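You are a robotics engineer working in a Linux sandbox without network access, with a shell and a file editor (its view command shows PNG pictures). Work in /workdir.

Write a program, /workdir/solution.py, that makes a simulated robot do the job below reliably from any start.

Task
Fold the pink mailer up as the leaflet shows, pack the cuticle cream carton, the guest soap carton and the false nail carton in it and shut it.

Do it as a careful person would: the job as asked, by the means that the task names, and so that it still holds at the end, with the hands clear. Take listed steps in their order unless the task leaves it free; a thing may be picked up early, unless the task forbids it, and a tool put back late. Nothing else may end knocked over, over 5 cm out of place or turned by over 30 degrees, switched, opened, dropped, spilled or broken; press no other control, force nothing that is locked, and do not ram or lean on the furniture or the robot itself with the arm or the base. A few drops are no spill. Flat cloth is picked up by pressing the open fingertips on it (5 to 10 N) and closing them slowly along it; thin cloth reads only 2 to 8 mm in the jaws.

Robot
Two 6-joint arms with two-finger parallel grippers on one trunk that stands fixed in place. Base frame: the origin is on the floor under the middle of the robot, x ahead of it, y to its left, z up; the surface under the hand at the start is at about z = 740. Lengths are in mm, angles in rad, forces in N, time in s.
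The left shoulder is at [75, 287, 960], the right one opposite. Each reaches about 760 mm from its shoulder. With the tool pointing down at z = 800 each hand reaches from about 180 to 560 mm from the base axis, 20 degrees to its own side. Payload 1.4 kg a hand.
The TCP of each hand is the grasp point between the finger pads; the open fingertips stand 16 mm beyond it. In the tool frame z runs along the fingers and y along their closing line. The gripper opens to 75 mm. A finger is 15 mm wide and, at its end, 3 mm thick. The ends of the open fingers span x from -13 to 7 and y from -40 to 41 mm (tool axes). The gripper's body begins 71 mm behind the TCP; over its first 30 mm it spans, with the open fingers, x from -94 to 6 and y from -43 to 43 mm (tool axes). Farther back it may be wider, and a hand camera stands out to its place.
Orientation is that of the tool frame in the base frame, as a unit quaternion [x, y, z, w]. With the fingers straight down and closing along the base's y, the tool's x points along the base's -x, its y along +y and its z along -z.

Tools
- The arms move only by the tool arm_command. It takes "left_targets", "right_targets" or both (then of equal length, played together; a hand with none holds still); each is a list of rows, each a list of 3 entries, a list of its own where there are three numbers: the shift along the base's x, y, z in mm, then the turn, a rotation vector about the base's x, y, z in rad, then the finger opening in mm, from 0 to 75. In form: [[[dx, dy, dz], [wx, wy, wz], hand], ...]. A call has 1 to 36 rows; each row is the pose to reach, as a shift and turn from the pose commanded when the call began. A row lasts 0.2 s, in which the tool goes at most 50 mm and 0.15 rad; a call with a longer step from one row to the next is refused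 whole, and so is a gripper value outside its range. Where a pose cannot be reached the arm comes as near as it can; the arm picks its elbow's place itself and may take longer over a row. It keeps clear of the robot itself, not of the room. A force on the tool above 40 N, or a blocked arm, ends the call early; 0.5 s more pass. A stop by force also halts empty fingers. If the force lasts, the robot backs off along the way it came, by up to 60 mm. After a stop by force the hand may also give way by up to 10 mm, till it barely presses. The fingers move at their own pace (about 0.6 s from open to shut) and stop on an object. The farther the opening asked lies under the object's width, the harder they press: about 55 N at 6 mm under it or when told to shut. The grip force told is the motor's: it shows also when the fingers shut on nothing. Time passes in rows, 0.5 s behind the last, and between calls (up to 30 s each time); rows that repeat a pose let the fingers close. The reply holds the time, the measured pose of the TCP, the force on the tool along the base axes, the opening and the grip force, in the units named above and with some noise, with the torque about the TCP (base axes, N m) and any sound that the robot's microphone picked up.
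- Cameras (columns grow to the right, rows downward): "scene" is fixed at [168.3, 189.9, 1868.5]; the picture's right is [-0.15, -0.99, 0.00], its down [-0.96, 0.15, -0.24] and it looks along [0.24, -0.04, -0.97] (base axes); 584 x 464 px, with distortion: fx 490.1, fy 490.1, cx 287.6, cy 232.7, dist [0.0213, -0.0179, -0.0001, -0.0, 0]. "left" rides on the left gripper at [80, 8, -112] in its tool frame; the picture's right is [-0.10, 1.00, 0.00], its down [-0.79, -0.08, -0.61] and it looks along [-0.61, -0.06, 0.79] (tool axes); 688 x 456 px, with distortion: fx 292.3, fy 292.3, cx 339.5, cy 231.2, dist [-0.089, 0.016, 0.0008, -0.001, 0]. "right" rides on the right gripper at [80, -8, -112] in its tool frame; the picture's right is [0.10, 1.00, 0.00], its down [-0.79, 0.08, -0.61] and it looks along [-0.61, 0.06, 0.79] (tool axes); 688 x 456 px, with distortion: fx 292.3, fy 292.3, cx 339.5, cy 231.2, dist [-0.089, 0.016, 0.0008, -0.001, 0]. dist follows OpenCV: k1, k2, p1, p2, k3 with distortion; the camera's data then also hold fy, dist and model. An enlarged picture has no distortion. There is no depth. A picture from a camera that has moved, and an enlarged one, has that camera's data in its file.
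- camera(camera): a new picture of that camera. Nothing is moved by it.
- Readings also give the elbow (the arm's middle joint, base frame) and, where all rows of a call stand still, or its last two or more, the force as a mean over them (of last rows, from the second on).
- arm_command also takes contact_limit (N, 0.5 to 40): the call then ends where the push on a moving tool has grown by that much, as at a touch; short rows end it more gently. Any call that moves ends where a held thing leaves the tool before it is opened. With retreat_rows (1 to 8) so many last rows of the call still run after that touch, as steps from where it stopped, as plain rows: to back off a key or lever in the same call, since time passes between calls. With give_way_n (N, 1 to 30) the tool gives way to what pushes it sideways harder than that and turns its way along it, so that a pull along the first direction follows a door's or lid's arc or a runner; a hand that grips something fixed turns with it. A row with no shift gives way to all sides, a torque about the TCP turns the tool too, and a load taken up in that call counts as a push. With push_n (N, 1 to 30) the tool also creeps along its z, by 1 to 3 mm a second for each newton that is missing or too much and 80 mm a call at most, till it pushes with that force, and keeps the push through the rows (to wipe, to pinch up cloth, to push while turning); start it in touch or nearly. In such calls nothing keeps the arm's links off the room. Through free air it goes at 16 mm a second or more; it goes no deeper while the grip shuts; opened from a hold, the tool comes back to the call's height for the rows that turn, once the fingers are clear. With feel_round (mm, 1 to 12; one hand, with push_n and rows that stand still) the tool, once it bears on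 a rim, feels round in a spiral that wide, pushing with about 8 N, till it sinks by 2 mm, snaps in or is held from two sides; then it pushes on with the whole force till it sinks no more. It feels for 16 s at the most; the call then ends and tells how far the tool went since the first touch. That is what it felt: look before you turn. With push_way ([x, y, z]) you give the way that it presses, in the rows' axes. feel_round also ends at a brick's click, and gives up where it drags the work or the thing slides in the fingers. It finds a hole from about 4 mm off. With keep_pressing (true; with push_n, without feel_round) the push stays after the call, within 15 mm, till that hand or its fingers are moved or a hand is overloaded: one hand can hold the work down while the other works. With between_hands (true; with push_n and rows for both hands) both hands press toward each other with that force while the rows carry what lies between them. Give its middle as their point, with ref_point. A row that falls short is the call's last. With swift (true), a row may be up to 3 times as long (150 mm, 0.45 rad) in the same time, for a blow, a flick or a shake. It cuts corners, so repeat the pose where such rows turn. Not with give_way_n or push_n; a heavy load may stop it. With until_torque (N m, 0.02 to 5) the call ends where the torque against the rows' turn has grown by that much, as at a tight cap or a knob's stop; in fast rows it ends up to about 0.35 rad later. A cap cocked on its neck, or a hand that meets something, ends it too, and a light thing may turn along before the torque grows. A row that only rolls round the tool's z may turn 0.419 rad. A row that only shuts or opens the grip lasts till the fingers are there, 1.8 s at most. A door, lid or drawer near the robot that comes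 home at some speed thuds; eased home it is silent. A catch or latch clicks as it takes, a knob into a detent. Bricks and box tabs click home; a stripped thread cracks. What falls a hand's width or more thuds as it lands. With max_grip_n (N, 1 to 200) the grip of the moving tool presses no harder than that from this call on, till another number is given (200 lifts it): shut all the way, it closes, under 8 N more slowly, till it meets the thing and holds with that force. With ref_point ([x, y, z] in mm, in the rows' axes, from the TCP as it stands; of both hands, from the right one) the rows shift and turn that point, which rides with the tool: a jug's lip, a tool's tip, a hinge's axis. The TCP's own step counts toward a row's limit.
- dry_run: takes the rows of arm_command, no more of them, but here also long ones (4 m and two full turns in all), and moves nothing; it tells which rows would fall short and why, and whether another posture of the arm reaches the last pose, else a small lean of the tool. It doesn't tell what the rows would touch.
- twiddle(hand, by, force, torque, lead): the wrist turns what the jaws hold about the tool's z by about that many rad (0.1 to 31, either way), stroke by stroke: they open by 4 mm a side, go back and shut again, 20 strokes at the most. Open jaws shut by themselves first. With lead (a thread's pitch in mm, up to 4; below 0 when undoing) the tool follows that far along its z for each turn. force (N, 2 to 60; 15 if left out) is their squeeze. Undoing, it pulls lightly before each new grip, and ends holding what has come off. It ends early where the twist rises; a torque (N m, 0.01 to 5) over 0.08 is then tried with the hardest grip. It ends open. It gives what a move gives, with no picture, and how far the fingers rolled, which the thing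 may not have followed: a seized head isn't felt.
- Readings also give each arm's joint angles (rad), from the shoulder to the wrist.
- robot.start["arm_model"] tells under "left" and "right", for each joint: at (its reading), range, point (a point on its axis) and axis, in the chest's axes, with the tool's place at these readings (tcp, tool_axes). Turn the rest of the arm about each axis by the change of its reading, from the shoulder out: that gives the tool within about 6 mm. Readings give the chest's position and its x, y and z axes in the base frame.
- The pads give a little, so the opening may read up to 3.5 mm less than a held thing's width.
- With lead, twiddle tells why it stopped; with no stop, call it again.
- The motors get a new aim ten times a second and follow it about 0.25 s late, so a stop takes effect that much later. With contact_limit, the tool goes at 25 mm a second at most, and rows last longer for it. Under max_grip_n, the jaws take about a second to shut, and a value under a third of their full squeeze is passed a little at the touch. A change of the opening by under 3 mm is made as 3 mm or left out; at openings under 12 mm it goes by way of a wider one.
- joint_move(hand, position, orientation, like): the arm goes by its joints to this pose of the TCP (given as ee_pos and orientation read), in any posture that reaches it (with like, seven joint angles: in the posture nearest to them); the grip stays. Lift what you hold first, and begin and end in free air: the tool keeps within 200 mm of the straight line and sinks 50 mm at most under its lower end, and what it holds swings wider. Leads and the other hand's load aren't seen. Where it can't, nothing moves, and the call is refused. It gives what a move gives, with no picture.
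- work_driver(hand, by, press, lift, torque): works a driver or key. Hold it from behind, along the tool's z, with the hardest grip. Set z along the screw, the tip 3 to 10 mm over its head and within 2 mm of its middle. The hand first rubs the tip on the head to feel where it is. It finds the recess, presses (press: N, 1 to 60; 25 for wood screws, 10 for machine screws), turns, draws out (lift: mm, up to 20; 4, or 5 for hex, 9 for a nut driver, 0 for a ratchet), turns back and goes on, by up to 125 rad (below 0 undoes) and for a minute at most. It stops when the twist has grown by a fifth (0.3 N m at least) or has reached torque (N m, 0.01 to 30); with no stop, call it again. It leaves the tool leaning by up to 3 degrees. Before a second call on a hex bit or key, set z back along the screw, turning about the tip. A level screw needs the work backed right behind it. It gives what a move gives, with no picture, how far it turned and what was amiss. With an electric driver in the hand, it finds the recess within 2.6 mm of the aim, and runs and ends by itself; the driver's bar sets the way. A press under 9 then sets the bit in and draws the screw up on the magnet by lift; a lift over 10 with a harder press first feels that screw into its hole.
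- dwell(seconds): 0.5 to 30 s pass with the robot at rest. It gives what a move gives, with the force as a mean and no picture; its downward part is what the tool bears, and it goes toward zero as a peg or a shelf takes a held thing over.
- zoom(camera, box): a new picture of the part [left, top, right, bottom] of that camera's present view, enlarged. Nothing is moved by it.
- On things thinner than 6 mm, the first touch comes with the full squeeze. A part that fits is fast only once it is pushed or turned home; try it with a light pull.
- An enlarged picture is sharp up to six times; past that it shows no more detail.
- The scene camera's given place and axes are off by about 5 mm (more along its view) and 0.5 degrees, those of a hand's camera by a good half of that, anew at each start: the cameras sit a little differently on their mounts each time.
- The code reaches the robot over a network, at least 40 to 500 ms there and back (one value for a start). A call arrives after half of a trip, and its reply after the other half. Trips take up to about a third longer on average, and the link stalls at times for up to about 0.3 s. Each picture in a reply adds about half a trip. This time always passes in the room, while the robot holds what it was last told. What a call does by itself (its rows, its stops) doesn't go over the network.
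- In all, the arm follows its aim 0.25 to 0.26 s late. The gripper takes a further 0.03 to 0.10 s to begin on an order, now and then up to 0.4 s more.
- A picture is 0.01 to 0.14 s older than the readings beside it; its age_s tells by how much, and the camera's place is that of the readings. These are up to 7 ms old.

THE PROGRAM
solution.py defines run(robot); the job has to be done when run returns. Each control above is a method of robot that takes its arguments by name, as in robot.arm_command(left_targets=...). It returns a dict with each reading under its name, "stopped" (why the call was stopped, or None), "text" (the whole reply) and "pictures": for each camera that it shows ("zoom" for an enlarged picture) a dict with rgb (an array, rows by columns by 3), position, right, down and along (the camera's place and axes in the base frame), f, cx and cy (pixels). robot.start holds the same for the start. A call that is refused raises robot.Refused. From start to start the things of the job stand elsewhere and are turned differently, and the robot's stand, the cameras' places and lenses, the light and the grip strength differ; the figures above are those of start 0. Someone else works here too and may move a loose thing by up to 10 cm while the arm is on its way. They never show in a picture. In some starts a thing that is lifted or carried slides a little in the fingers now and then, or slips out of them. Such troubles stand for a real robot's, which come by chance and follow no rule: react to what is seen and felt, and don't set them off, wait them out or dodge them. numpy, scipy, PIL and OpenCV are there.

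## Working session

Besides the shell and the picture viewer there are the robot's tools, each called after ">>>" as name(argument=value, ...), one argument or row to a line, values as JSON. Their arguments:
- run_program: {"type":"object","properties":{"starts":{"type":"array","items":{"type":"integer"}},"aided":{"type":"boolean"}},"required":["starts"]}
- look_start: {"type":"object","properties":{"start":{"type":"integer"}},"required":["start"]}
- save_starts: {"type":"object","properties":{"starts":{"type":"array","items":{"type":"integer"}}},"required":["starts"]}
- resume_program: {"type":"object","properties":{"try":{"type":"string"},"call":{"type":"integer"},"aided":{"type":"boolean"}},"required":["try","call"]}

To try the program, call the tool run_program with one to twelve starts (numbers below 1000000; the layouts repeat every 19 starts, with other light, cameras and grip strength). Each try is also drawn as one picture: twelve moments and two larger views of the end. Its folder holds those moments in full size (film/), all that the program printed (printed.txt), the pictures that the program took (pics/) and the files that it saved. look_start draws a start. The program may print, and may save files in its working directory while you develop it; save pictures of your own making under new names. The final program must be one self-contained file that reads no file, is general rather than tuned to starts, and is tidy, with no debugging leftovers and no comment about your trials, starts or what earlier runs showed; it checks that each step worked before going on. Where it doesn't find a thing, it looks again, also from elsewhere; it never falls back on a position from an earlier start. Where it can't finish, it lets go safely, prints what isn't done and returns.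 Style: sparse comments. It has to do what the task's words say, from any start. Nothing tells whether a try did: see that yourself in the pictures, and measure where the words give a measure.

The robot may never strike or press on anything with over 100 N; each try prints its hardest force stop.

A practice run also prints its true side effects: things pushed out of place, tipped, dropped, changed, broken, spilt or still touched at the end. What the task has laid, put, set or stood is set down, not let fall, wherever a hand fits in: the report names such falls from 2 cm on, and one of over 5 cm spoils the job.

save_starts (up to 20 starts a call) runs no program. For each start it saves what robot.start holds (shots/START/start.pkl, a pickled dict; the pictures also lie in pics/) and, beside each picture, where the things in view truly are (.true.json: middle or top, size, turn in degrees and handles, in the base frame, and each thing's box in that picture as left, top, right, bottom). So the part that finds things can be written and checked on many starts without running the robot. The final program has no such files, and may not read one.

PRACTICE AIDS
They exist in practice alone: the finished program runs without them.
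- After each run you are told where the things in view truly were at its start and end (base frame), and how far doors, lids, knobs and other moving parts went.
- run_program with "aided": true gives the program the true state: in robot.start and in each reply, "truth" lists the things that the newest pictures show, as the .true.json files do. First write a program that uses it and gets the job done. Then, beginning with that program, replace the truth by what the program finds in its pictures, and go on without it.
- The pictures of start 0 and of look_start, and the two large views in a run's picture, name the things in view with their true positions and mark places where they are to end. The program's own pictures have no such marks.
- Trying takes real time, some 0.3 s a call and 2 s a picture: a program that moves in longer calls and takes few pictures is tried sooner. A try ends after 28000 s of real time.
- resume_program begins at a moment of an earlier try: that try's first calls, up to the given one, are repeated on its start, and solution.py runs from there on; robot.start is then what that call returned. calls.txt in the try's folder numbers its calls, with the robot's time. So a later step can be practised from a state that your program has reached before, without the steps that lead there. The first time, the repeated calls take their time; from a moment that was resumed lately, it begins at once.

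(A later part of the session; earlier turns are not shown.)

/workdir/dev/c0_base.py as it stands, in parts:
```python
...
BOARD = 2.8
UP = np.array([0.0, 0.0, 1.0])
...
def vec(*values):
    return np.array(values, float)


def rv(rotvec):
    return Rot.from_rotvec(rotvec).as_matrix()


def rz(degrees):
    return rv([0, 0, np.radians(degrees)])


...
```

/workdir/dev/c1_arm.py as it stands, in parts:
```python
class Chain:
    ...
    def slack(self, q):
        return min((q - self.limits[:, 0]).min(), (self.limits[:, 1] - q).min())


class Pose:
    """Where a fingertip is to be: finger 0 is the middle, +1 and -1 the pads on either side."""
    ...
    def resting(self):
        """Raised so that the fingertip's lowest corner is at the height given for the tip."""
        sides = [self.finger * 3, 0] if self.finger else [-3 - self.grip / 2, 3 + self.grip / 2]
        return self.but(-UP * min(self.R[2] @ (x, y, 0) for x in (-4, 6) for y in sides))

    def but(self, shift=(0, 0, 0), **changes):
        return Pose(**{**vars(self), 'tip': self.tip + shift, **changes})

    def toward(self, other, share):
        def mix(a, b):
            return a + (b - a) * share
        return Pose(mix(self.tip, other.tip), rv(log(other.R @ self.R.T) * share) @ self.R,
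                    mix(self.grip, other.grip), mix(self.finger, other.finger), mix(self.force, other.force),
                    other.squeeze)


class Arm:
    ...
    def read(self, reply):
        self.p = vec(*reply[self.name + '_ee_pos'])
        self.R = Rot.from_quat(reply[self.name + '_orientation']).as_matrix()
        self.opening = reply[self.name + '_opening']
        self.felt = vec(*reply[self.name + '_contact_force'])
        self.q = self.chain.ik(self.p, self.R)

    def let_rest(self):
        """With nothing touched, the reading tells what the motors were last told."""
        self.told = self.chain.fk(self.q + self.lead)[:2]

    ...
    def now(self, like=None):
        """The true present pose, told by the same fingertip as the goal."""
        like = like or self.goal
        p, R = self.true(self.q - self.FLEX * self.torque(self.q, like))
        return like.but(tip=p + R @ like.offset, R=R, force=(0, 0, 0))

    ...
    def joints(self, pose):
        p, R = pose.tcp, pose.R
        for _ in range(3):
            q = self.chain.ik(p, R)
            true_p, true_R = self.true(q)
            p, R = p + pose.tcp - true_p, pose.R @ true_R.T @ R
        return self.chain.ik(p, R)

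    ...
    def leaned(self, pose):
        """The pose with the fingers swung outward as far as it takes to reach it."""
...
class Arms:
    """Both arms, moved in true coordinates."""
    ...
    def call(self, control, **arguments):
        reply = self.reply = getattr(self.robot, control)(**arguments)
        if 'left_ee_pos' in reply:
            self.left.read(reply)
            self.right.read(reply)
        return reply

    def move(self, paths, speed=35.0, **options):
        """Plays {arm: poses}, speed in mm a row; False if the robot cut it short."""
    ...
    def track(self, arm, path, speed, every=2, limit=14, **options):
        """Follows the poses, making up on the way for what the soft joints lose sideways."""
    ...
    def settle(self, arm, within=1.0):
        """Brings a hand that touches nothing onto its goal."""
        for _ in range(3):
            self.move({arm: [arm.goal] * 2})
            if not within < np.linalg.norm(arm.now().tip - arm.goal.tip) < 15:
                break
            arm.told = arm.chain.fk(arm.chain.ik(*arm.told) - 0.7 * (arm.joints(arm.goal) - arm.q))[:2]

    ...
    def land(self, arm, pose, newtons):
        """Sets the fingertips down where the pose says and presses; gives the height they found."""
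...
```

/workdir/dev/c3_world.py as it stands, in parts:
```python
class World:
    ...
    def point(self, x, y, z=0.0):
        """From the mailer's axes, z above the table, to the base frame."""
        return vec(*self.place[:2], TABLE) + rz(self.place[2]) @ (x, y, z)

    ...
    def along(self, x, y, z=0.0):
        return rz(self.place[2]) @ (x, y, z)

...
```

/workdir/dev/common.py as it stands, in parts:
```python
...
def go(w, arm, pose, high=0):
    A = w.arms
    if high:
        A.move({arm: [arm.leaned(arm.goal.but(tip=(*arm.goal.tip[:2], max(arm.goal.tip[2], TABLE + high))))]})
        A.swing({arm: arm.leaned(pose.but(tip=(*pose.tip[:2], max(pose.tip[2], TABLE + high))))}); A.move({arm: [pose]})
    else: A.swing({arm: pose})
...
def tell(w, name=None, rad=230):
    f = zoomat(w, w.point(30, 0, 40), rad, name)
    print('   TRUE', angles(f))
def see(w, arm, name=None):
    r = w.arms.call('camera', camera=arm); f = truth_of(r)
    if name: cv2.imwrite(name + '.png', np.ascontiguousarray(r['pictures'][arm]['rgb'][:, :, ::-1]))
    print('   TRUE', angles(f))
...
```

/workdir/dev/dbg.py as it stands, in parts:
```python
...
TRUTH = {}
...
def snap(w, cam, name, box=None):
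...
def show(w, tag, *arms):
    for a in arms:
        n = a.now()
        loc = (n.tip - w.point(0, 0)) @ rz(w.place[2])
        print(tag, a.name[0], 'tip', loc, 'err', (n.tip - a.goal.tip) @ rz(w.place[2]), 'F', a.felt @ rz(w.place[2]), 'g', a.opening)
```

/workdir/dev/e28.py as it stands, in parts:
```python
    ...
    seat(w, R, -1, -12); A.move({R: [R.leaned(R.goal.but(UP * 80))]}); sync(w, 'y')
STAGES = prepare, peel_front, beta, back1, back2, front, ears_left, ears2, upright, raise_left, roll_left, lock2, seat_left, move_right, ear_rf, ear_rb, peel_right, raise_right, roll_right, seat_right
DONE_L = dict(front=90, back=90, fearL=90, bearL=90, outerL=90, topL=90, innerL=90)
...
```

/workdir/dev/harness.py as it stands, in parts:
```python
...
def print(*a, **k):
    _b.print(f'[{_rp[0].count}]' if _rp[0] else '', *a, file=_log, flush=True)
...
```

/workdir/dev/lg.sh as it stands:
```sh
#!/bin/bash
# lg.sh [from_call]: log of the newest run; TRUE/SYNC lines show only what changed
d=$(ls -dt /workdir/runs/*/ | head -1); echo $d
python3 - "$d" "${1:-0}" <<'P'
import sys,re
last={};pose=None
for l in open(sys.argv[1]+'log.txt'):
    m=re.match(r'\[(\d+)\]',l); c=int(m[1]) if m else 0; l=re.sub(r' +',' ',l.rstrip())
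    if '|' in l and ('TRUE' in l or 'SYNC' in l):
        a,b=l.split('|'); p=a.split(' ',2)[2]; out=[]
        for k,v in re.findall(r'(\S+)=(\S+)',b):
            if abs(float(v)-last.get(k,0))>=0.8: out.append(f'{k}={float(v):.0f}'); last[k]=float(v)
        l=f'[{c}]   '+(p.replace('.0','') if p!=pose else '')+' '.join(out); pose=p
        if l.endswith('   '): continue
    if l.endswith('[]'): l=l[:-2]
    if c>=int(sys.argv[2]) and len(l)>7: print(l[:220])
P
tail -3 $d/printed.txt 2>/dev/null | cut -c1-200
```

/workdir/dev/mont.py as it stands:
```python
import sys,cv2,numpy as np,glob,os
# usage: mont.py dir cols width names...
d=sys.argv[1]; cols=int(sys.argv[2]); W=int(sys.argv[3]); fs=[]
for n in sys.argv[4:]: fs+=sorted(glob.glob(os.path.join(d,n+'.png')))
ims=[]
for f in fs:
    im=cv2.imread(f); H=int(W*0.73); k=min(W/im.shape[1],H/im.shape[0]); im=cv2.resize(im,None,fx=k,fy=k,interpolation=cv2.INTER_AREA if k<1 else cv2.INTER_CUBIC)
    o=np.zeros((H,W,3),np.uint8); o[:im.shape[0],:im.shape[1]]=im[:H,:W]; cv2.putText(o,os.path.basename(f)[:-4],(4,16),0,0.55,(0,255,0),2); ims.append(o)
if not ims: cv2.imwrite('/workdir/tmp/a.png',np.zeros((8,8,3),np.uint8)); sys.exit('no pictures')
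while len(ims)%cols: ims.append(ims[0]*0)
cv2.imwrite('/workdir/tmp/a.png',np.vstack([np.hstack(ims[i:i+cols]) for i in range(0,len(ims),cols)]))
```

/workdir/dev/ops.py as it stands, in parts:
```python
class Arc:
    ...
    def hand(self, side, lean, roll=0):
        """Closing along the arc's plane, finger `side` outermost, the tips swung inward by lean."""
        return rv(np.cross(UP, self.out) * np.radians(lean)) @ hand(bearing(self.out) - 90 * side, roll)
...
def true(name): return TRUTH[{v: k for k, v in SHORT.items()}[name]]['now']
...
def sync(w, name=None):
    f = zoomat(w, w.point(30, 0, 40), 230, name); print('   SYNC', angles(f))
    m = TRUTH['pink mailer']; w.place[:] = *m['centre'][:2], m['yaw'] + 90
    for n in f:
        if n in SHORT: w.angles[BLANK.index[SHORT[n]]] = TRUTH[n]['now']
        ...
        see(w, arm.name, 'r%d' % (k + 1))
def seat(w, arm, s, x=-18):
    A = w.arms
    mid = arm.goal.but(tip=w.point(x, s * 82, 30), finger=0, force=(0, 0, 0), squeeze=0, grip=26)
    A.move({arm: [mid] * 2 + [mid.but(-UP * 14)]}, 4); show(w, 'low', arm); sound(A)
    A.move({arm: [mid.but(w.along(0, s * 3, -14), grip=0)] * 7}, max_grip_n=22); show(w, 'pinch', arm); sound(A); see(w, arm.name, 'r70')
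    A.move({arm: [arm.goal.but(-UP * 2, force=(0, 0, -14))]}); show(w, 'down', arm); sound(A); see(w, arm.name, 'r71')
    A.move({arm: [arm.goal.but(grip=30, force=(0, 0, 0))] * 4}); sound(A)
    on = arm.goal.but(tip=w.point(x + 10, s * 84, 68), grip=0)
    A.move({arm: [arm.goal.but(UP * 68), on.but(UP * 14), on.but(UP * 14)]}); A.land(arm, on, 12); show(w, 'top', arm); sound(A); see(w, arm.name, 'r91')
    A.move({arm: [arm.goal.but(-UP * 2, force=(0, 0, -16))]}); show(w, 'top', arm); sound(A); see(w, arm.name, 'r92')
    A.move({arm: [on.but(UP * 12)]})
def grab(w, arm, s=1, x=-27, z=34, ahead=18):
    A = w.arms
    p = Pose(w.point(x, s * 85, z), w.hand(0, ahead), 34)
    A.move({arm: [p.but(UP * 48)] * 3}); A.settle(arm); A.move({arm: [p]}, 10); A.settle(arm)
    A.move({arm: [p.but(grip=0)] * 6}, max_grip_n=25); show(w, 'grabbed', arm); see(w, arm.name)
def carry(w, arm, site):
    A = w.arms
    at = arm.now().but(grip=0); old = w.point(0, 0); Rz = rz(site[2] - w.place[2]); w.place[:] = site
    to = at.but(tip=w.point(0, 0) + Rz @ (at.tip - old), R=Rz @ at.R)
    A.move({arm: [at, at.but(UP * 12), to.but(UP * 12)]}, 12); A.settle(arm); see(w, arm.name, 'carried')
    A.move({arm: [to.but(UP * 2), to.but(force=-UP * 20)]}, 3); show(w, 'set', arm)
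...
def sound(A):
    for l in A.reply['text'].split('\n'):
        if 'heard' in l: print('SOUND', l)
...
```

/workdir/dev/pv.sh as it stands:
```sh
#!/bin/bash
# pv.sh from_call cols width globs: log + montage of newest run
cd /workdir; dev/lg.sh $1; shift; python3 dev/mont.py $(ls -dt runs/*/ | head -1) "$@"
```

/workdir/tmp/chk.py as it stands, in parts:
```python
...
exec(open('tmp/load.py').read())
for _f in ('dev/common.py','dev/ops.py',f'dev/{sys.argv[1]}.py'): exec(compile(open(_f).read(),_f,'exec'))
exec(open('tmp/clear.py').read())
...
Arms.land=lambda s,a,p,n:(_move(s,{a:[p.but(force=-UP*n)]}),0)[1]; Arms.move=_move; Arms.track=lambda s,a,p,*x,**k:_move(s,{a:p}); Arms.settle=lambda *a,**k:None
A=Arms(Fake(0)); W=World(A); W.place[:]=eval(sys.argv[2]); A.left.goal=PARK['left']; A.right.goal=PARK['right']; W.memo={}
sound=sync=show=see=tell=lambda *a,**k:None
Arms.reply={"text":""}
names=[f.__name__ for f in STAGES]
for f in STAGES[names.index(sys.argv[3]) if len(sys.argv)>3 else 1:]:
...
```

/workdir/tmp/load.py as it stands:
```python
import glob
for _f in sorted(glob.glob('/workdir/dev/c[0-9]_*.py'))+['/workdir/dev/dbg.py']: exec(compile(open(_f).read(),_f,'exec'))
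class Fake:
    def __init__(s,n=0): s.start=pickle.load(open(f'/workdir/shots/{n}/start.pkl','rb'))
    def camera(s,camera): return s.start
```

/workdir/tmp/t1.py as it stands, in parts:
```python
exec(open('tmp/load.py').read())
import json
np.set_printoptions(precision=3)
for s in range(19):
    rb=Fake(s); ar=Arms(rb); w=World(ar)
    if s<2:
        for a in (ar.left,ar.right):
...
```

>>> resume_program(
  try="074_start0",
  call=402,
  aided=true,
)

```text
start 0: the program ran to its end; ended at 844 s after 173 calls; force stops 0; side effects: gift left side is still touched; gift left inner is still touched; picture: runs/078_start0/film.png
truly, at the start (base frame, mm): pink mailer middle [381.0, 204.0, 741.0], turned -89.0 degrees; cuticle cream carton middle [433.0, -132.0, 753.0], turned 134.0 degrees; pink mailer top [385.0, 204.0, 743.0], turned -89.0 degrees; guest soap carton middle [389.0, -173.0, 752.0], turned 134.0 degrees; false nail carton middle [344.0, -216.0, 752.0], turned 134.0 degrees; gift tray middle [389.0, -173.0, 746.0], turned 134.0 degrees; pink mailer right front ear middle [301.0, 95.0, 741.0], turned to -0.0 degrees (shut 90.0, open 0.0); pink mailer right inner wall middle [384.0, 15.0, 741.0], turned to -0.0 degrees (shut 90.0, open 0.0); pink mailer front wall middle [299.0, 202.0, 741.0], turned to 0.0 degrees (shut 90.0, open 0.0); pink mailer right outer wall middle [383.0, 84.0, 741.0], turned to -0.0 degrees (shut 90.0, open 0.0); pink mailer right wall top middle [383.0, 49.0, 741.0], turned to -0.0 degrees (shut 90.0, open 0.0); pink mailer right back ear middle [464.0, 97.0, 741.0], turned to 0.0 degrees (shut 90.0, open 0.0); pink mailer left front ear middle [298.0, 310.0, 741.0], turned to -0.0 degrees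 (shut 90.0, open 0.0); pink mailer back wall middle [464.0, 205.0, 741.0], turned to -0.0 degrees (shut 90.0, open 0.0); pink mailer left outer wall middle [379.0, 324.0, 741.0], turned to -0.0 degrees (shut 90.0, open 0.0); pink mailer left wall top middle [379.0, 358.0, 741.0], turned to -0.0 degrees (shut 90.0, open 0.0)
truly, at the end (base frame, mm): pink mailer middle [355.0, 235.0, 742.0], turned -74.0 degrees; cuticle cream carton middle [433.0, -132.0, 753.0], turned 134.0 degrees; pink mailer top [359.0, 236.0, 743.0], turned -74.0 degrees; guest soap carton middle [389.0, -173.0, 752.0], turned 134.0 degrees; false nail carton middle [344.0, -216.0, 752.0], turned 134.0 degrees; pink mailer left front ear middle [304.0, 309.0, 772.0], turned to 89.5 degrees (shut 90.0, open 0.0); pink mailer left wall top middle [332.0, 317.0, 804.0], turned to 94.5 degrees (shut 90.0, open 0.0); pink mailer left inner wall middle [333.0, 314.0, 773.0], turned to 85.9 degrees (shut 90.0, open 0.0); pink mailer left outer wall middle [331.0, 320.0, 773.0], turned to 90.0 degrees (shut 90.0, open 0.0); pink mailer front wall middle [305.0, 221.0, 773.0], turned to 88.9 degrees (shut 90.0, open 0.0); pink mailer right lid wing middle [433.0, 153.0, 854.0], turned to 0.8 degrees (shut 90.0, open 0.0); pink mailer tuck flap middle [408.0, 250.0, 932.0], turned to -0.2 degrees (shut 90.0, open 0.0); pink mailer left lid wing middle [379.0, 346.0, 854.0], turned to 0.8 degrees (shut 90.0, open 0.0); pink mailer right inner wall middle [383.0, 137.0, 810.0], turned to 46.9 degrees (shut 90.0, open 0.0); pink mailer back wall middle [405.0, 249.0, 773.0], turned to 89.7 degrees (shut 90.0, open 0.0); pink mailer lid middle [406.0, 249.0, 854.0], turned to -1.0 degrees (shut 90.0,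 open 0.0)
truly, parts that move: pink mailer right front ear turns from 90 (shut) to 0 (open) degrees: -0 at the start, -40.5 to 164.2 on the way, 89.4 at the end; pink mailer right inner wall turns from 90 (shut) to 0 (open) degrees: -0 at the start, -0 to 84.7 on the way, 46.9 at the end; pink mailer front wall turns from 90 (shut) to 0 (open) degrees: 0 at the start, 0 to 91.2 on the way, 88.9 at the end; pink mailer right outer wall turns from 90 (shut) to 0 (open) degrees: -0 at the start, -0 to 90.4 on the way, 47.7 at the end; pink mailer right wall top turns from 90 (shut) to 0 (open) degrees: -0 at the start, -4 to 99.4 on the way, 57.2 at the end; pink mailer right back ear turns from 90 (shut) to 0 (open) degrees: 0 at the start, -42.5 to 169.3 on the way, 89.1 at the end; pink mailer left front ear turns from 90 (shut) to 0 (open) degrees: -0 at the start, -0 to 89.8 on the way, 89.5 at the end; pink mailer back wall turns from 90 (shut) to 0 (open) degrees: -0 at the start, -0 to 91 on the way, 89.7 at the end
```

```bash
cd /workdir && dev/pv.sh 402 4 345 carried 'fearR[01]' 'bearR[01]' p2 r71 y
```

```text
/workdir/runs/078_start0/
[402] == seat_left
[403] low l tip [-19.7 78.1 16.1] err [-1.7 -3.9 0.1] F [-0.5 0.5 2.9] g 25.8
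[404] pinch l tip [-19.8 84. 16.3] err [-1.8 -1. 0.3] F [1.6 1.2 7.1] g 8.7
[405]   [362, 262, 741] yaw -17 tilt 0 back=91 front=91 fearL=90 innerL=111 wingL=1 outerL=90 topL=70 bearR=-42 fearR=-40
[406] down l tip [-20. 83.9 14.9] err [-2. -1.1 0.9] F [-3.2 0.4 26.9] g 8.7
[407]   innerL=109 topL=71
[417] top l tip [-7.8 84.9 68.8] err [-2. 0.2 -0.3] F [ 0.4 -0.6 1. ] g 0.0
[418]   back=90 front=89 innerL=98 topL=81
[419] top l tip [-7.8 85.1 67.7] err [-2. 0.4 0.6] F [ 0.6 0.9 18.5] g 0.0
[420]   innerL=85 topL=95
[430] grabbed l tip [-25.6 86. 33.7] err [ 1.4 1. -0.3] F [-0.5 0.3 3.2] g 9.1
[431]   innerL=86
[433] == move_right
[438]   [396, 226, 753] yaw 28 tilt 1 lid=-1
[439] set l tip [-29.9 87. 32.8] err [-4.2 1.2 -1. ] F [-1.2 0.7 26. ] g 9.1
[441]   [395, 226, 741] yaw 28 tilt 0 
[441] == ear_rf
[443] arrived r tip [-109.8 -109.6 20.9] err [-5.7 -1.6 2. ] F [-2.3 -2. 3.3] g 0.0
[446] settled r tip [-103.8 -107.9 19.6] err [0.3 0.1 0.7] F [-2.6 -0.9 2.9] g 0.0
[459] fearR r tip [-38.7 -51.2 23.7] err [-0.6 1.2 0.3] F [-2.7 -3.3 1.9] g 0.0
[460]   [394, 225, 742] yaw 27 tilt 0 fearR=164
[462]   [394, 225, 741] yaw 27 tilt 0 fearR=92
[463] == ear_rb
[467]   [356, 236, 753] yaw 16 tilt 0 wingR=1
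[468] set l tip [-28.7 84.6 32.6] err [-2.2 -0.3 -0.3] F [-1.3 0.9 25.2] g 9.1
[469]   [354, 235, 742] yaw 16 tilt 0 
[471] arrived r tip [ 102.2 -106.5 20.7] err [-1.7 1.5 0.5] F [-5.5 -1.4 2.4] g 0.0
[473] settled r tip [ 103.5 -108. 20.3] err [-0.4 0. 0.1] F [0.2 0.4 1. ] g 0.0
[474]   bearL=90
[486] bearR r tip [ 41.2 -53.7 26.9] err [ 5.7 -1.1 3.9] F [-0.3 -0.6 -0.3] g 0.0
[487]   bearR=169 fearR=96
[489]   bearR=93 fearR=92
[490] == peel_right
[501] land -1.9880512067968539
[501] landed r tip [ -15.8 -150.8 1.4] err [-4.6 -1.4 -2.2] F [-0. 5. 9.] g 74.5
[502] shut r tip [ -14.9 -154. 0.3] err [-3.7 -4.5 -3.3] F [-1.9 -0.4 15.4] g 60.4
[503] peeled r tip [ -15. -151.6 -1. ] err [-3.8 -2.2 -5.5] F [-3.1 -1.4 19.9] g 55.9
[504]   innerR=21
[506] shut r tip [ -15.3 -155. -0.4] err [-4.1 -5.5 -4. ] F [-1.1 -1.2 19.5] g 55.1
[507] peeled r tip [ -15.2 -151.9 -0.9] err [-4. -2.5 -5.6] F [-1.4 -2.1 18.1] g 54.3
[508]   innerR=30
[511]   innerR=9 topR=-2
[512] == raise_right
[523] land -2.926115630694426
[527] in r tip [ -16.3 -213.3 1.5] err [-4.3 0.9 -0.5] F [-3.5 -4.5 1.6] g 51.7
[528] raised r tip [-12.4 -72.7 114.2] err [-0.4 0.9 1.5] F [-2.1 -2.3 0.1] g 17.5
[529]   [355, 235, 742] yaw 16 tilt 0 innerR=21 outerR=85 topR=8
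[530] over r tip [-15.8 -35.3 67.8] err [-3.8 -0.1 -1.4] F [-0.6 -0.2 3.3] g 17.5
[531]   [355, 235, 741] yaw 16 tilt 0 innerR=35 outerR=88 topR=60
[534]   innerR=16 topR=28
[535] == roll_right
[541]   outerR=42
[542] roll r tip [-14.9 -64.3 92. ] err [-2.9 0.9 4.1] F [-2.8 -3.1 1.1] g 44.5
[543]   [355, 235, 742] yaw 16 tilt 0 innerR=17 outerR=88 topR=30
[544] roll r tip [-13.5 -50.5 74.7] err [-1.5 4.4 2.9] F [-2.7 -2.1 2.7] g 41.8
[545]   [355, 235, 741] yaw 16 tilt 0 innerR=25 outerR=90 topR=52
[546] roll r tip [-12.7 -50.7 55.4] err [-0.7 5.6 2.6] F [-2.9 -3.9 2.9] g 35.7
[547]   innerR=31 topR=80
[548] roll r tip [-12. -58.5 40. ] err [0. 6. 5.1] F [-4. -7.3 4.4] g 26.2
[549]   innerR=42 topR=99
[550] roll r tip [-11.9 -68.5 37. ] err [0.1 7.1 6.2] F [ 1.7 -0.6 8.1] g 17.1
[551]   bearR=93 innerR=62 topR=98
[551] == seat_right
[552] low r tip [-11. -75.7 20.8] err [1. 6.3 4.8] F [-0.8 0.4 2.9] g 25.8
[553] pinch r tip [-10.5 -79.2 19.7] err [1.5 5.8 3.7] F [-4.3 -4.1 1.1] g 19.0
[554]   [355, 235, 742] yaw 16 tilt 0 bearR=89 fearR=89 innerR=81 outerR=89 topR=85
[555] down r tip [-13. -79.3 18.6] err [-1. 5.7 4.6] F [-2.2 -0.6 23.3] g 18.2
[556]   [355, 235, 741] yaw 16 tilt 0 innerR=85 topR=83
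[569] top r tip [ -0.9 -83.4 64.1] err [-1.2 0.3 -2.2] F [ 0.1 3.3 15. ] g 0.0
[570]   innerR=54 outerR=48 topR=66
[571] top r tip [ -1.6 -84.1 63.1] err [-2. -0.4 -1.2] F [-2.2 0.9 22.3] g 0.0
[575]   [355, 235, 742] yaw 16 tilt 0 innerR=47
```

```bash
cd /workdir
python3 - <<'P'
s=open('dev/ops.py').read()
a=s.index('def seat('); b=s.index('def grab(')
s=s[:a]+'''def seat(w, arm, s, x=-18):
    A = w.arms
    mid = arm.goal.but(tip=w.point(x, s * 80, 30), finger=0, force=(0, 0, 0), squeeze=0, grip=29)
    A.move({arm: [mid] * 2 + [mid.but(-UP * 17)]}, 4); A.settle(arm); show(w, 'low', arm); sound(A)
    A.move({arm: [mid.but(w.along(0, s * 5, -17), grip=0)] * 7}, max_grip_n=36); show(w, 'pinch', arm); sound(A); see(w, arm.name, 'r70')
    A.move({arm: [arm.goal.but(grip=30, force=(0, 0, 0))] * 4}); sound(A); see(w, arm.name)
    on = arm.goal.but(tip=w.point(x + 10, s * 84, 68), grip=0)
    A.move({arm: [arm.goal.but(UP * 71), on.but(UP * 14), on.but(UP * 14)]}); A.land(arm, on, 12); show(w, 'top', arm); sound(A); see(w, arm.name, 'r91')
    A.move({arm: [arm.goal.but(-UP * 2, force=(0, 0, -16))]}); show(w, 'top', arm); sound(A); see(w, arm.name, 'r92')
    A.move({arm: [on.but(UP * 12)]})
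'''+s[b:]
s+='''
def ungrab(w, arm, shift):
    A = w.arms; at = arm.now().but(grip=34)
    A.move({arm: [at.but(grip=0), at, at, at, at.but(UP * 55), arm.leaned(at.but(UP * 55 + shift))]}, 20); arm.let_rest(); arm.goal = arm.now().but(grip=34)
def pack(w, R, name, x, y, push=0):
    A = w.arms; t = TRUTH[name]; width = sorted(t['size'][:2])[0]
    c = vec(*t['centre'][:2], 744 + 4)
    p = max((Pose(c, hand(t['yaw'] + k, 25), width + 18).resting() for k in (0, 180)), key=lambda p: R.chain.slack(R.joints(p)))
    go(w, R, R.leaned(p.but(UP * 110))); A.move({R: [p.but(UP * 35)]}); A.settle(R); see(w, 'right', 'k0' + name[0]); A.move({R: [p]}, 10); A.settle(R)
    A.move({R: [p.but(grip=0)] * 8}, max_grip_n=10); show(w, 'gripped', R)
    A.move({R: [R.leaned(p.but(UP * 110, grip=0))]}, 20); see(w, 'right', 'k1' + name[0])
    q = Pose(w.point(x, y, BOARD + 4), w.hand(90, 25), 0).resting()
    go(w, R, R.leaned(q.but(w.along(-30, -130, 100)))); A.move({R: [R.leaned(q.but(w.along(-30, 0, 90))), q.but(UP * 72)]}, 15); A.settle(R); see(w, 'right', 'k2' + name[0])
    A.move({R: [q.but(UP * 8)]}, 10); A.settle(R); A.move({R: [q]}, 3); show(w, 'placed', R)
    q = q.but(grip=width + 6); A.move({R: [q] * 4 + [q.but(UP * 30)]}, 10); see(w, 'right', 'k3' + name[0])
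    if push:
        a = Pose(w.point(x - width / 2 - 11, y, BOARD + 7), w.hand(90, 25, 8), 0); b = Pose(w.point(push - width / 2 - 5, y, BOARD + 7), w.hand(90, 25, -14), 0)
        A.move({R: [q.but(UP * 30, grip=0)] * 2 + [a.but(UP * 25), a]}, 10); A.track(R, [a.toward(b, k) for k in (0.3, 0.6, 0.85, 1, 1)], 8, 1); show(w, 'pushed', R); see(w, 'right', 'k4' + name[0])
        A.move({R: [b.but(w.along(-12, 0, 10))]}); q = q.but(grip=0)
    A.move({R: [q.but(UP * 72), R.leaned(q.but(w.along(-30, 0, 90))), R.leaned(q.but(w.along(-30, -130, 100)))]}, 20); sync(w)
    print(name, (vec(*TRUTH[name]['centre']) - w.point(0, 0)) @ rz(w.place[2]), TRUTH[name]['yaw'] - w.place[2])
def wing(w, arm, s, R, finger, u=36):
    A = w.arms; name = 'wing' + 'LR'[s < 0]
    def pose(e, share, grip=38):
        at = lambda z: w.on(name, 114.7 + u, s * (77 + 33), z, **{name: e})
        return Pose(at(-4.5), R, grip, finger, (at(1) - at(0)) * 4 * share)
    p0 = pose(-25, 0); out = w.along(0, s * 50)
    go(w, arm, arm.leaned(p0.but(out * 1.5 + UP * 30))); A.move({arm: [p0.but(out), p0]}, 15); A.settle(arm); see(w, arm.name, name + '0')
    for k, es in enumerate((np.linspace(-10, 60, 8), np.linspace(70, 135, 8))):
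        A.track(arm, [pose(e, np.clip(e / 25, 0, 1)) for e in es], 8); show(w, name, arm); see(w, arm.name, f'{name}{k + 1}')
    mid = Pose(w.on('lid', 114.7 + u, s * 45, 2), R, 0)
    A.move({arm: [mid.but(grip=24), mid, mid, mid, mid, mid]}, 5, max_grip_n=15); show(w, name, arm); see(w, arm.name, f'{name}3')
    A.move({arm: [mid.but(grip=22), mid.but(out * 0.3 + w.along(-8, 0), grip=36), mid.but(out * 1.1 + w.along(-8, 0), grip=38), mid.but(out * 2.4, grip=38)]}, 8); see(w, arm.name, f'{name}4')
def flap(w, arm, s, R, top=115):
    A = w.arms
    def pose(a, grip=0, y=45):
        return Pose(w.on('flap', 214.2 + 32, s * y, 0, flap=a), rv(w.along(0, -1) * np.radians(a)) @ R, grip, 0, w.along(2.1, 0) * (grip == 0) * min(1, a / 20))
    go(w, arm, pose(0, 50, 170)); A.move({arm: [pose(0, 50, 95)]}); A.settle(arm); see(w, arm.name, 'flap0'); A.move({arm: [pose(0, 50)] + [pose(0)] * 7}, 15, max_grip_n=25); show(w, 'flap', arm)
    A.track(arm, [pose(a) for a in np.linspace(10, top, 12)], 10, 3); show(w, 'flap', arm); see(w, arm.name, 'flap1')
    A.move({arm: [pose(a) for a in np.linspace(top, 62, 6)] + [pose(62, 40)] * 3 + [pose(62, 40, 170)]}, 15); see(w, arm.name, 'flap2')
def flap_fork(w, arm, R, y=0):
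    A = w.arms
    def pose(e, share, grip=38):
        at = lambda z: w.on('flap', 214.2 + 33, y, z, flap=e)
        return Pose(at(-4.5), R, grip, 1, (at(1) - at(0)) * 5 * share)
    p0 = pose(62, 0).but(UP * 25)
    go(w, arm, p0.but(w.along(0, 130, 20))); A.move({arm: [p0]}); A.settle(arm); see(w, arm.name, 'fork0')
    A.track(arm, [pose(e, np.clip((e - 60) / 50, 0, 1)) for e in np.linspace(62, 135, 8)], 8); show(w, 'fork', arm); see(w, arm.name, 'fork1')
    mid = Pose(w.on('lid', 214.2 - 32, y, 2), R, 0)
    A.move({arm: [mid.but(grip=24), mid, mid, mid, mid, mid]}, 5, max_grip_n=20); show(w, 'fork', arm); see(w, arm.name, 'fork2')
    A.move({arm: [mid.but(grip=22), mid.but(w.along(-8, 0, 15), grip=36), mid.but(w.along(-8, 0, 60), grip=38)]}, 8); see(w, arm.name, 'fork3')
def shut(w, arm, y=0, f0=97):
    A = w.arms
    def pose(lid, f, share=1):
        on = lambda p, x, z: w.on(p, x, y, z, lid=lid, flap=f)
        a, b = on('flap', 214.2 + 27, -1.4), on('lid', 214.2 - 27, -1.4); d = b - a
        tilt = np.degrees(np.arcsin(d[2] / np.linalg.norm(d)))
        return Pose((a + b) / 2, rv(w.along(0, -1) * np.radians(tilt)) @ w.hand(90, 10), np.linalg.norm(d), 0, share * (2.6 * (on('lid', 190, 1) - on('lid', 190, 0)) + 1.5 * (on('flap', 230, 1) - on('flap', 230, 0))))
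    p0 = pose(0, f0, 0); A.move({arm: [p0.but(-p0.R[:, 2] * 35), p0]}, 10); see(w, arm.name, 's0')
    for k, part in enumerate((((10, 104), (20, 110), (30, 115)), ((40, 118), (50, 118), (57, 118)), ((64, 116), (70, 113)))):
        A.track(arm, [pose(*v) for v in part], 8, 1); show(w, 'shut', arm); see(w, arm.name, f's{k + 1}'); tell(w, f't{k + 1}', 130)
    def top(lid, n):
        on = lambda z: w.on('lid', 214.2 - 27, y, z, lid=lid)
        return Pose(on(-2.4), w.hand(90, 10), 45, -1, (on(1) - on(0)) * n)
    A.move({arm: [top(71, 3), top(80, 3), top(88, 4)]}, 5); show(w, 'top', arm); sound(A); see(w, arm.name, 's4')
    A.move({arm: [top(91, 10)] * 2}, 5); show(w, 'top', arm); sound(A); see(w, arm.name, 's5'); tell(w, 't5', 130)
    A.move({arm: [top(91, 0).but(UP * 10), arm.leaned(top(91, 0).but(w.along(0, 120, 120)))]}, 8); sound(A); tell(w, 't6', 130); A.call('dwell', seconds=10); tell(w, 't7', 130)
'''
open('dev/ops.py','w').write(s)
s=open('dev/e28.py').read()
a=s.index('STAGES =')
s=s[:a]+'''def to_pack(w, A, L, R):
    go(w, R, R.leaned(Pose(w.point(-20, -330, 170), w.hand(45, 20), 0)))
    carry(w, L, (345, 150, -15)); ungrab(w, L, w.along(-20, 150, 60)); sync(w); snap(w, 'scene', None)
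def pack1(w, A, L, R): pack(w, R, 'cuticle cream carton', -4, 0, 36)
def pack2(w, A, L, R): pack(w, R, 'guest soap carton', -4, -38)
def pack3(w, A, L, R): pack(w, R, 'false nail carton', -4, 32)
SITE_S = (370, 170, 0)
def regrab(w, A, L, R):
    go(w, R, R.leaned(Pose(w.point(-20, -330, 170), w.hand(45, 20), 0)))
    grab(w, L); carry(w, L, SITE_S); sync(w)
def wing_right(w, A, L, R): wing(w, R, -1, w.hand(90, 66), 1); sync(w, 'w1')
def hold_front(w, A, L, R):
    ungrab(w, L, w.along(-20, 150, 60)); sync(w)
    p = Pose(w.point(-51.5, -35, 36), w.hand(90, 25), 30)
    go(w, R, R.leaned(p.but(w.along(-15, -130, 70)))); A.move({R: [p.but(w.along(-15, 0, 60)), p.but(UP * 45)]}); A.settle(R); A.move({R: [p]}, 10)
    A.move({R: [p.but(grip=0)] * 6}, max_grip_n=30); A.move({R: [R.now().but(grip=0, force=-UP * 15)]}); show(w, 'held', R); sync(w)
def flap_left(w, A, L, R): flap(w, L, 1, w.hand(-90, 80)); sync(w, 'w2')
def wing_left(w, A, L, R): wing(w, L, 1, w.hand(90, -55), 1); sync(w, 'w3')
def fork(w, A, L, R): flap_fork(w, L, w.hand(90, 5), 20); sync(w, 'w4')
def hold_top(w, A, L, R):
    ungrab(w, R, w.along(-15, -130, 15)); sync(w)
    p = Pose(w.point(-5, -86, 66), w.hand(0, 20, 35), 0).resting()
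    go(w, R, p.but(w.along(0, -30, 30))); print('land', A.land(R, p, 22)); sync(w)
def closing(w, A, L, R): shut(w, L)
STAGES = prepare, peel_front, beta, back1, back2, front, ears_left, ears2, upright, raise_left, roll_left, lock2, seat_left, move_right, ear_rf, ear_rb, peel_right, raise_right, roll_right, seat_right, to_pack, pack1, pack2, pack3, regrab, wing_right, hold_front, flap_left, wing_left, fork, hold_top, closing
DONE = dict(front=90, back=90, **{k + s: 90 for k in 'fear bear outer top inner'.split() for s in 'LR'})
STATE = dict(to_pack=DONE, regrab=DONE, wing_right=DONE, hold_front=dict(DONE, wingR=96), wing_left=dict(flap=60), fork=dict(wingL=96), hold_top=dict(flap=97))
TOUCH = dict(wing_right='wingR lid', flap_left='flap', wing_left='wingL lid', fork='flap lid', closing='flap lid', hold_front='front', pack1='floor', pack2='floor', pack3='floor')
'''
open('dev/e29.py','w').write(s)
for f in ('tmp/chk.py','tmp/site.py'):
    s=open(f).read()
    s=s.replace("names=[f","import json\nfor _t in json.load(open('shots/0/pics/000_scene.true.json')):\n    if 'centre' in _t: TRUTH[_t['name']]=_t\nsnap=lambda *a:0; Arms.call=lambda *a,**k:0\nnames=[f")
    open(f,'w').write(s)
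P
head -c 600 shots/0/pics/000_scene.true.json; echo; python3 tmp/chk.py e29 '(345,150,-15)' to_pack | cut -c1-520
```

```text
{"time_s": 0.0, "things": [{"name": "pink mailer", "centre": [381.0, 204.0, 741.0], "size": [176.0, 103.0, 3.0], "yaw": -89.0, "tilt": 0, "foot_top_z": [740.0, 743.0], "box": [225, 234, 301, 290]}, {"name": "cuticle cream carton", "centre": [433.0, -132.0, 753.0], "size": [90.0, 26.0, 18.0], "yaw": 134.0, "tilt": 0, "foot_top_z": [744.0, 762.0], "box": [386, 201, 411, 237]}, {"name": "pink mailer", "top": [385.0, 204.0, 743.0], "size": [132.0, 76.0], "yaw": -89.0}, {"name": "guest soap carton", "centre": [389.0, -173.0, 752.0], "size": [56.0, 36.0, 17.0], "yaw": 134.0, "tilt": 0, "foot_top_z":
== to_pack
  !! left [-71. -74. 310.] slack -0.15 q3 1.23 [-40.   3. -17.  13.   0.  40.]
  near: 
== pack1Traceback (most recent call last):
  File "/workdir/tmp/chk.py", line 34, in <module>
    f(W,A,A.left,A.right)
    ~^^^^^^^^^^^^^^^^^^^^
  File "dev/e29.py", line 72, in pack1
    def pack1(w, A, L, R): pack(w, R, 'cuticle cream carton', -4, 0, 36)
                           ~~~~^^^^^^^^^^^^^^^^^^^^^^^^^^^^^^^^^^^^^^^^^
  File "dev/ops.py", line 177, in pack
    A = w.arms; t = TRUTH[name]; width = sorted(t['size'][:2])[0]
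                    ~~~~~^^^^^^
KeyError: 'cuticle cream carton'
```

```bash
cd /workdir && sed -i "s/000_scene.true.json')):/000_scene.true.json'))['things']:/" tmp/chk.py tmp/site.py && sed -i "s/^A=Arms(Fake(0)); W=World(A); W.place\[:\]=eval(sys.argv\[2\]); A.left.goal=PARK\['left'\];/A=Arms(Fake(0)); W=World(A); W.place[:]=eval(sys.argv[2]); A.left.goal=Pose(W.point(-27,85,34),W.hand(0,18),9) if len(sys.argv)>4 else PARK['left']; A.left.q=A.left.joints(A.left.goal);/" tmp/chk.py && python3 tmp/chk.py e29 '(345,150,-15)' to_pack g | cut -c1-460
```

```text
== to_pack
  near: l/finger/fearL -1 at [-27  85  34]; l/finger/outerL -1 at [-24  85  36]; l/finger/topL -1 at [-27  85  40]; l/finger/innerL -1 at [-27  85  34]
== pack1
cuticle cream carton [ 158.  -249.6   13. ] 149.0
  near: r/rail/lid 2 at [-4 -0  9]; r/rail/flap 2 at [-4 -0 49]; r/finger/front 2 at [-4 -0  9]
== pack2
guest soap carton [ 126.1 -300.6   12. ] 149.0
  near: r/rail/lid 2 at [ -4 -38   9]; r/rail/flap 2 at [ -4 -38  71]; r/rail/wingR 2 at [ -4 -38   9]; r/finger/front -1 at [ -4 -38   9]; r/finger/back 5 at [ -4 -38   9]; r/finger/lid 5 at [ -4 -38   9]; r/finger/flap 5 at [ -4 -38  71]
== pack3
false nail carton [  93.8 -353.8   12. ] 149.0
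  near: r/rail/lid 2 at [-4 32  9]; r/rail/flap 2 at [-4 32 49]; r/rail/wingL 2 at [-4 32  9]; r/finger/front -1 at [-4 32  9]
== regrab
  near: l/finger/fearL -1 at [-27  85  34]; l/finger/outerL -1 at [-29  69  34]; l/finger/topL -1 at [-27  85  36]; l/finger/innerL -1 at [-28  77  46]; l/finger/front 2 at [-29  69  34]; l/rail/wingL 6 at [-29  69  34]
== wing_right
  near: r/rail/wingR -0 at [ 50 -45 101]; r/finger/flap 1 at [ 50 -45 101]
== hold_front
  near: l/finger/fearL -1 at [-24  85  36]; l/finger/outerL -1 at [-24  85  36]; l/finger/topL -1 at [-24  85  36]; l/finger/innerL -1 at [-24  85  36]; r/rail/wingR -1 at [-51 -35  36]
== flap_left
  !! left [-37. 198. 159.] slack 0.01 q3 1.60 [ 27.  19.   4.   4. -33. -93.]
  !! left [-34. 194. 161.] slack -0.05 q3 1.56 [ 27.  21.   2.   8. -34. -98.]
  !! left [-30. 191. 164.] slack -0.11 q3 1.52 [  27.   23.   -1.   11.  -36. -103.]
  !! left [-26. 187. 166.] slack -0.16 q3 1.48 [  28.   25.   -3.   14.  -38. -108.]
  !! left [-21. 184. 169.] slack -0.22 q3 1.44 [  28.   28.   -5.   17.  -40. -113.]
  !! left [-16. 181. 171.] slack -0.28 q3 1.40 [  28.   30.   -8.   20.  -42. -118.]
  !! left [-10. 178. 174.] slack -0.33 q3 1.36 [  28.   32.  -10.   24.  -43. -123.]
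  !! left [ -4. 176. 177.] slack -0.39 q3 1.32 [  29.   34.  -12.   27.  -45. -128.]
  !! left [  3. 174. 180.] slack -0.44 q3 1.28 [  29.   36.  -14.   30.  -47. -133.]
  !! left [ 10. 172. 183.] slack -0.50 q3 1.24 [  29.   39.  -17.   33.  -49. -138.]
  !! left [ 17. 170. 186.] slack -0.56 q3 1.20 [  30.   41.  -19.   37.  -51. -143.]
  !! left [ 25. 170. 189.] slack -0.61 q3 1.16 [  30.   43.  -21.   40.  -53. -148.]
  !! left [ 34. 169. 191.] slack -0.67 q3 1.12 [  30.   45.  -24.   43.  -54. -154.]
  !! left [ 42. 169. 194.] slack -0.73 q3 1.08 [  30.   47.  -26.   46.  -56. -159.]
  !! left [ 52. 170. 196.] slack -0.80 q3 1.04 [  31.   49.  -28.   50.  -58. -164.]
  !! left [ 52.  95. 196.] slack -0.66 q3 1.33 [  21.   40.  -11.   36.  -67. -156.]
  !! left [ 52.  45. 196.] slack -0.47 q3 1.46 [  14.   34.   -4.   24.  -73. -145.]
  !! left [ 52.  45. 196.] slack -0.47 q3 1.46 [  14.   34.   -4.   24.  -73. -145.]
  !! left [ 52.  45. 196.] slack -0.47 q3 1.46 [  14.   34.   -4.   24.  -73. -145.]
  !! left [ 52.  45. 196.] slack -0.47 q3 1.46 [  14.   34.   -4.   24.  -73. -145.]
  !! left [ 52.  45. 196.] slack -0.47 q3 1.46 [  14.   34.   -4.   24.  -73. -145.]
  !! left [ 52.  45. 196.] slack -0.47 q3 1.46 [  14.   34.   -4.   24.  -73. -145.]
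  !! left [ 52.  45. 196.] slack -0.47 q3 1.46 [  14.   34.   -4.   24.  -73. -145.]
  !! left [ 52.  45. 196.] slack -0.47 q3 1.46 [  14.   34.   -4.   24.  -73. -145.]
  !! left [ 46.  45. 196.] slack -0.61 q3 1.59 [  15.   30.    3.   19.  -74. -153.]
  !! left [ 41.  45. 194.] slack -0.77 q3 1.69 [  15.   27.    9.   15.  -75. -162.]
  !! left [ 36.  45. 192.] slack -0.94 q3 1.79 [  16.   25.   15.   12.  -76. -172.]
  !! left [ 32.  45. 189.] slack -1.03 q3 1.87 [ 17.  24.  20.  10. -77. 177.]
  !! left [ 28.  45. 185.] slack -0.81 q3 1.94 [ 18.  24.  23.   9. -78. 165.]
  !! left [ 24.  45. 181.] slack -0.57 q3 1.99 [ 18.  26.  26.   9. -79. 150.]
  !! left [ 22.  45. 176.] slack -0.29 q3 2.02 [ 19.  29.  28.  11. -80. 134.]
  !! left [ 20.  45. 171.] slack -0.16 q3 2.02 [ 19.  34.  28.  14. -80. 117.]
  !! left [ 20.  45. 166.] slack -0.25 q3 2.01 [ 19.  39.  28.  19. -81.  97.]
  !! left [ 20.  45. 161.] slack -0.35 q3 1.99 [ 19.  46.  26.  25. -81.  78.]
  !! left [ 21.  45. 156.] slack -0.45 q3 1.94 [ 19.  52.  24.  31. -80.  59.]
  !! left [ 22.  45. 151.] slack -0.56 q3 1.88 [ 19.  57.  20.  37. -80.  42.]
  !! left [ 22.  45. 151.] slack -0.56 q3 1.88 [ 19.  57.  20.  37. -80.  42.]
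  !! left [ 21.  45. 156.] slack -0.44 q3 1.95 [ 19.  51.  24.  30. -80.  61.]
  !! left [ 20.  45. 162.] slack -0.32 q3 1.99 [ 19.  44.  27.  23. -81.  82.]
  !! left [ 20.  45. 168.] slack -0.22 q3 2.02 [ 19.  37.  28.  17. -81. 104.]
  !! left [ 21.  45. 174.] slack -0.13 q3 2.02 [ 19.  32.  28.  12. -80. 125.]
  !! left [ 23.  45. 179.] slack -0.44 q3 2.00 [ 18.  27.  27.   9. -79. 143.]
  !! left [ 23.  45. 179.] slack -0.44 q3 2.00 [ 18.  27.  27.   9. -79. 143.]
  !! left [ 23.  45. 179.] slack -0.44 q3 2.00 [ 18.  27.  27.   9. -79. 143.]
  !! left [ 23.  45. 179.] slack -0.44 q3 2.00 [ 18.  27.  27.   9. -79. 143.]
  !! left [ 23. 170. 179.] slack -0.50 q3 1.64 [ 39.  41.   6.  33. -60. 126.]
  near: 
== wing_left
  !! left [ 36. 170. 195.] slack -0.47 q3 1.61 [ 38.  41.   5.  31. -59. 121.]
  !! left [ 38. 169. 195.] slack -0.43 q3 1.59 [ 38.  42.   3.  29. -59. 116.]
  !! left [ 41. 169. 194.] slack -0.40 q3 1.56 [ 37.  42.   2.  27. -58. 111.]
  !! left [ 43. 168. 192.] slack -0.36 q3 1.53 [ 37.  43.   0.  25. -57. 106.]
  !! left [ 45. 167. 191.] slack -0.33 q3 1.50 [ 36.  43.  -1.  23. -57. 101.]
  !! left [ 46. 167. 189.] slack -0.29 q3 1.48 [ 36.  43.  -3.  21. -56.  96.]
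  !! left [ 48. 166. 186.] slack -0.26 q3 1.45 [ 35.  44.  -5.  19. -55.  91.]
  !! left [ 49. 166. 183.] slack -0.22 q3 1.42 [ 35.  44.  -6.  17. -55.  86.]
  !! left [ 50. 166. 179.] slack -0.19 q3 1.39 [ 34.  45.  -8.  15. -54.  81.]
  !! left [ 51. 166. 175.] slack -0.15 q3 1.37 [ 34.  45.  -9.  13. -53.  76.]
  !! left [ 52. 167. 170.] slack -0.12 q3 1.34 [ 33.  46. -11.  11. -53.  71.]
  !! left [ 54. 168. 164.] slack -0.08 q3 1.31 [ 33.  46. -12.   9. -52.  66.]
  !! left [ 56. 169. 158.] slack -0.05 q3 1.28 [ 32.  46. -14.   7. -52.  61.]
  !! left [ 58. 171. 152.] slack -0.01 q3 1.26 [ 32.  47. -16.   5. -51.  56.]
  !! left [ 61. 174. 145.] slack 0.02 q3 1.23 [ 31.  47. -17.   3. -50.  51.]
  near: l/rail/wingL -0 at [ 50  45 101]
== fork
  near: l/finger/HAND 0 at [ 22  20 149]
== hold_top
land 0
  near: r/finger/front -0 at [-50 -33  40]; r/rail/flap -1 at [-50 -33  62]; r/rail/wingR -0 at [-50 -33  40]; r/finger/flap -0 at [-50 -33  84]; r/finger/wingR 4 at [-50 -33  51]; r/rail/HAND -6 at [-50 -33  95]; r/finger/outerR 0 at [ -5 -86  70]; r/finger/topR 0 at [ -5 -86  70]; r/finger/innerR 4 at [ -5 -86  70]
== closing
  !! left [ 62.  -6. 175.] slack -0.81 q3 0.24 [-14.  65. -74.  51.   1. 101.]
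  !! left [ 39.   0. 150.] slack -0.77 q3 0.24 [-14.  67. -74.  49.   1. 100.]
  !! left [ 25.   0. 145.] slack -0.26 q3 0.97 [-16.  42. -32.  20.   2. 104.]
  !! left [-17.   0. 107.] slack 0.02 q3 2.31 [-27.  -8.  45. -49.  18. 117.]
  !! left [-22.   0.  99.] slack -0.02 q3 2.47 [-30. -12.  54. -60.  22. 119.]
  !! left [-26.   0.  89.] slack -0.05 q3 2.60 [-33. -14.  61. -70.  25. 121.]
  !! left [-29.   0.  81.] slack -0.07 q3 2.70 [-35. -13.  67. -79.  29. 122.]
  near: l/cam/HAND -9 at [-21   0  70]; l/rail/flap -1 at [-21   0  66]; l/finger/wingL 0 at [-21   0  66]
```

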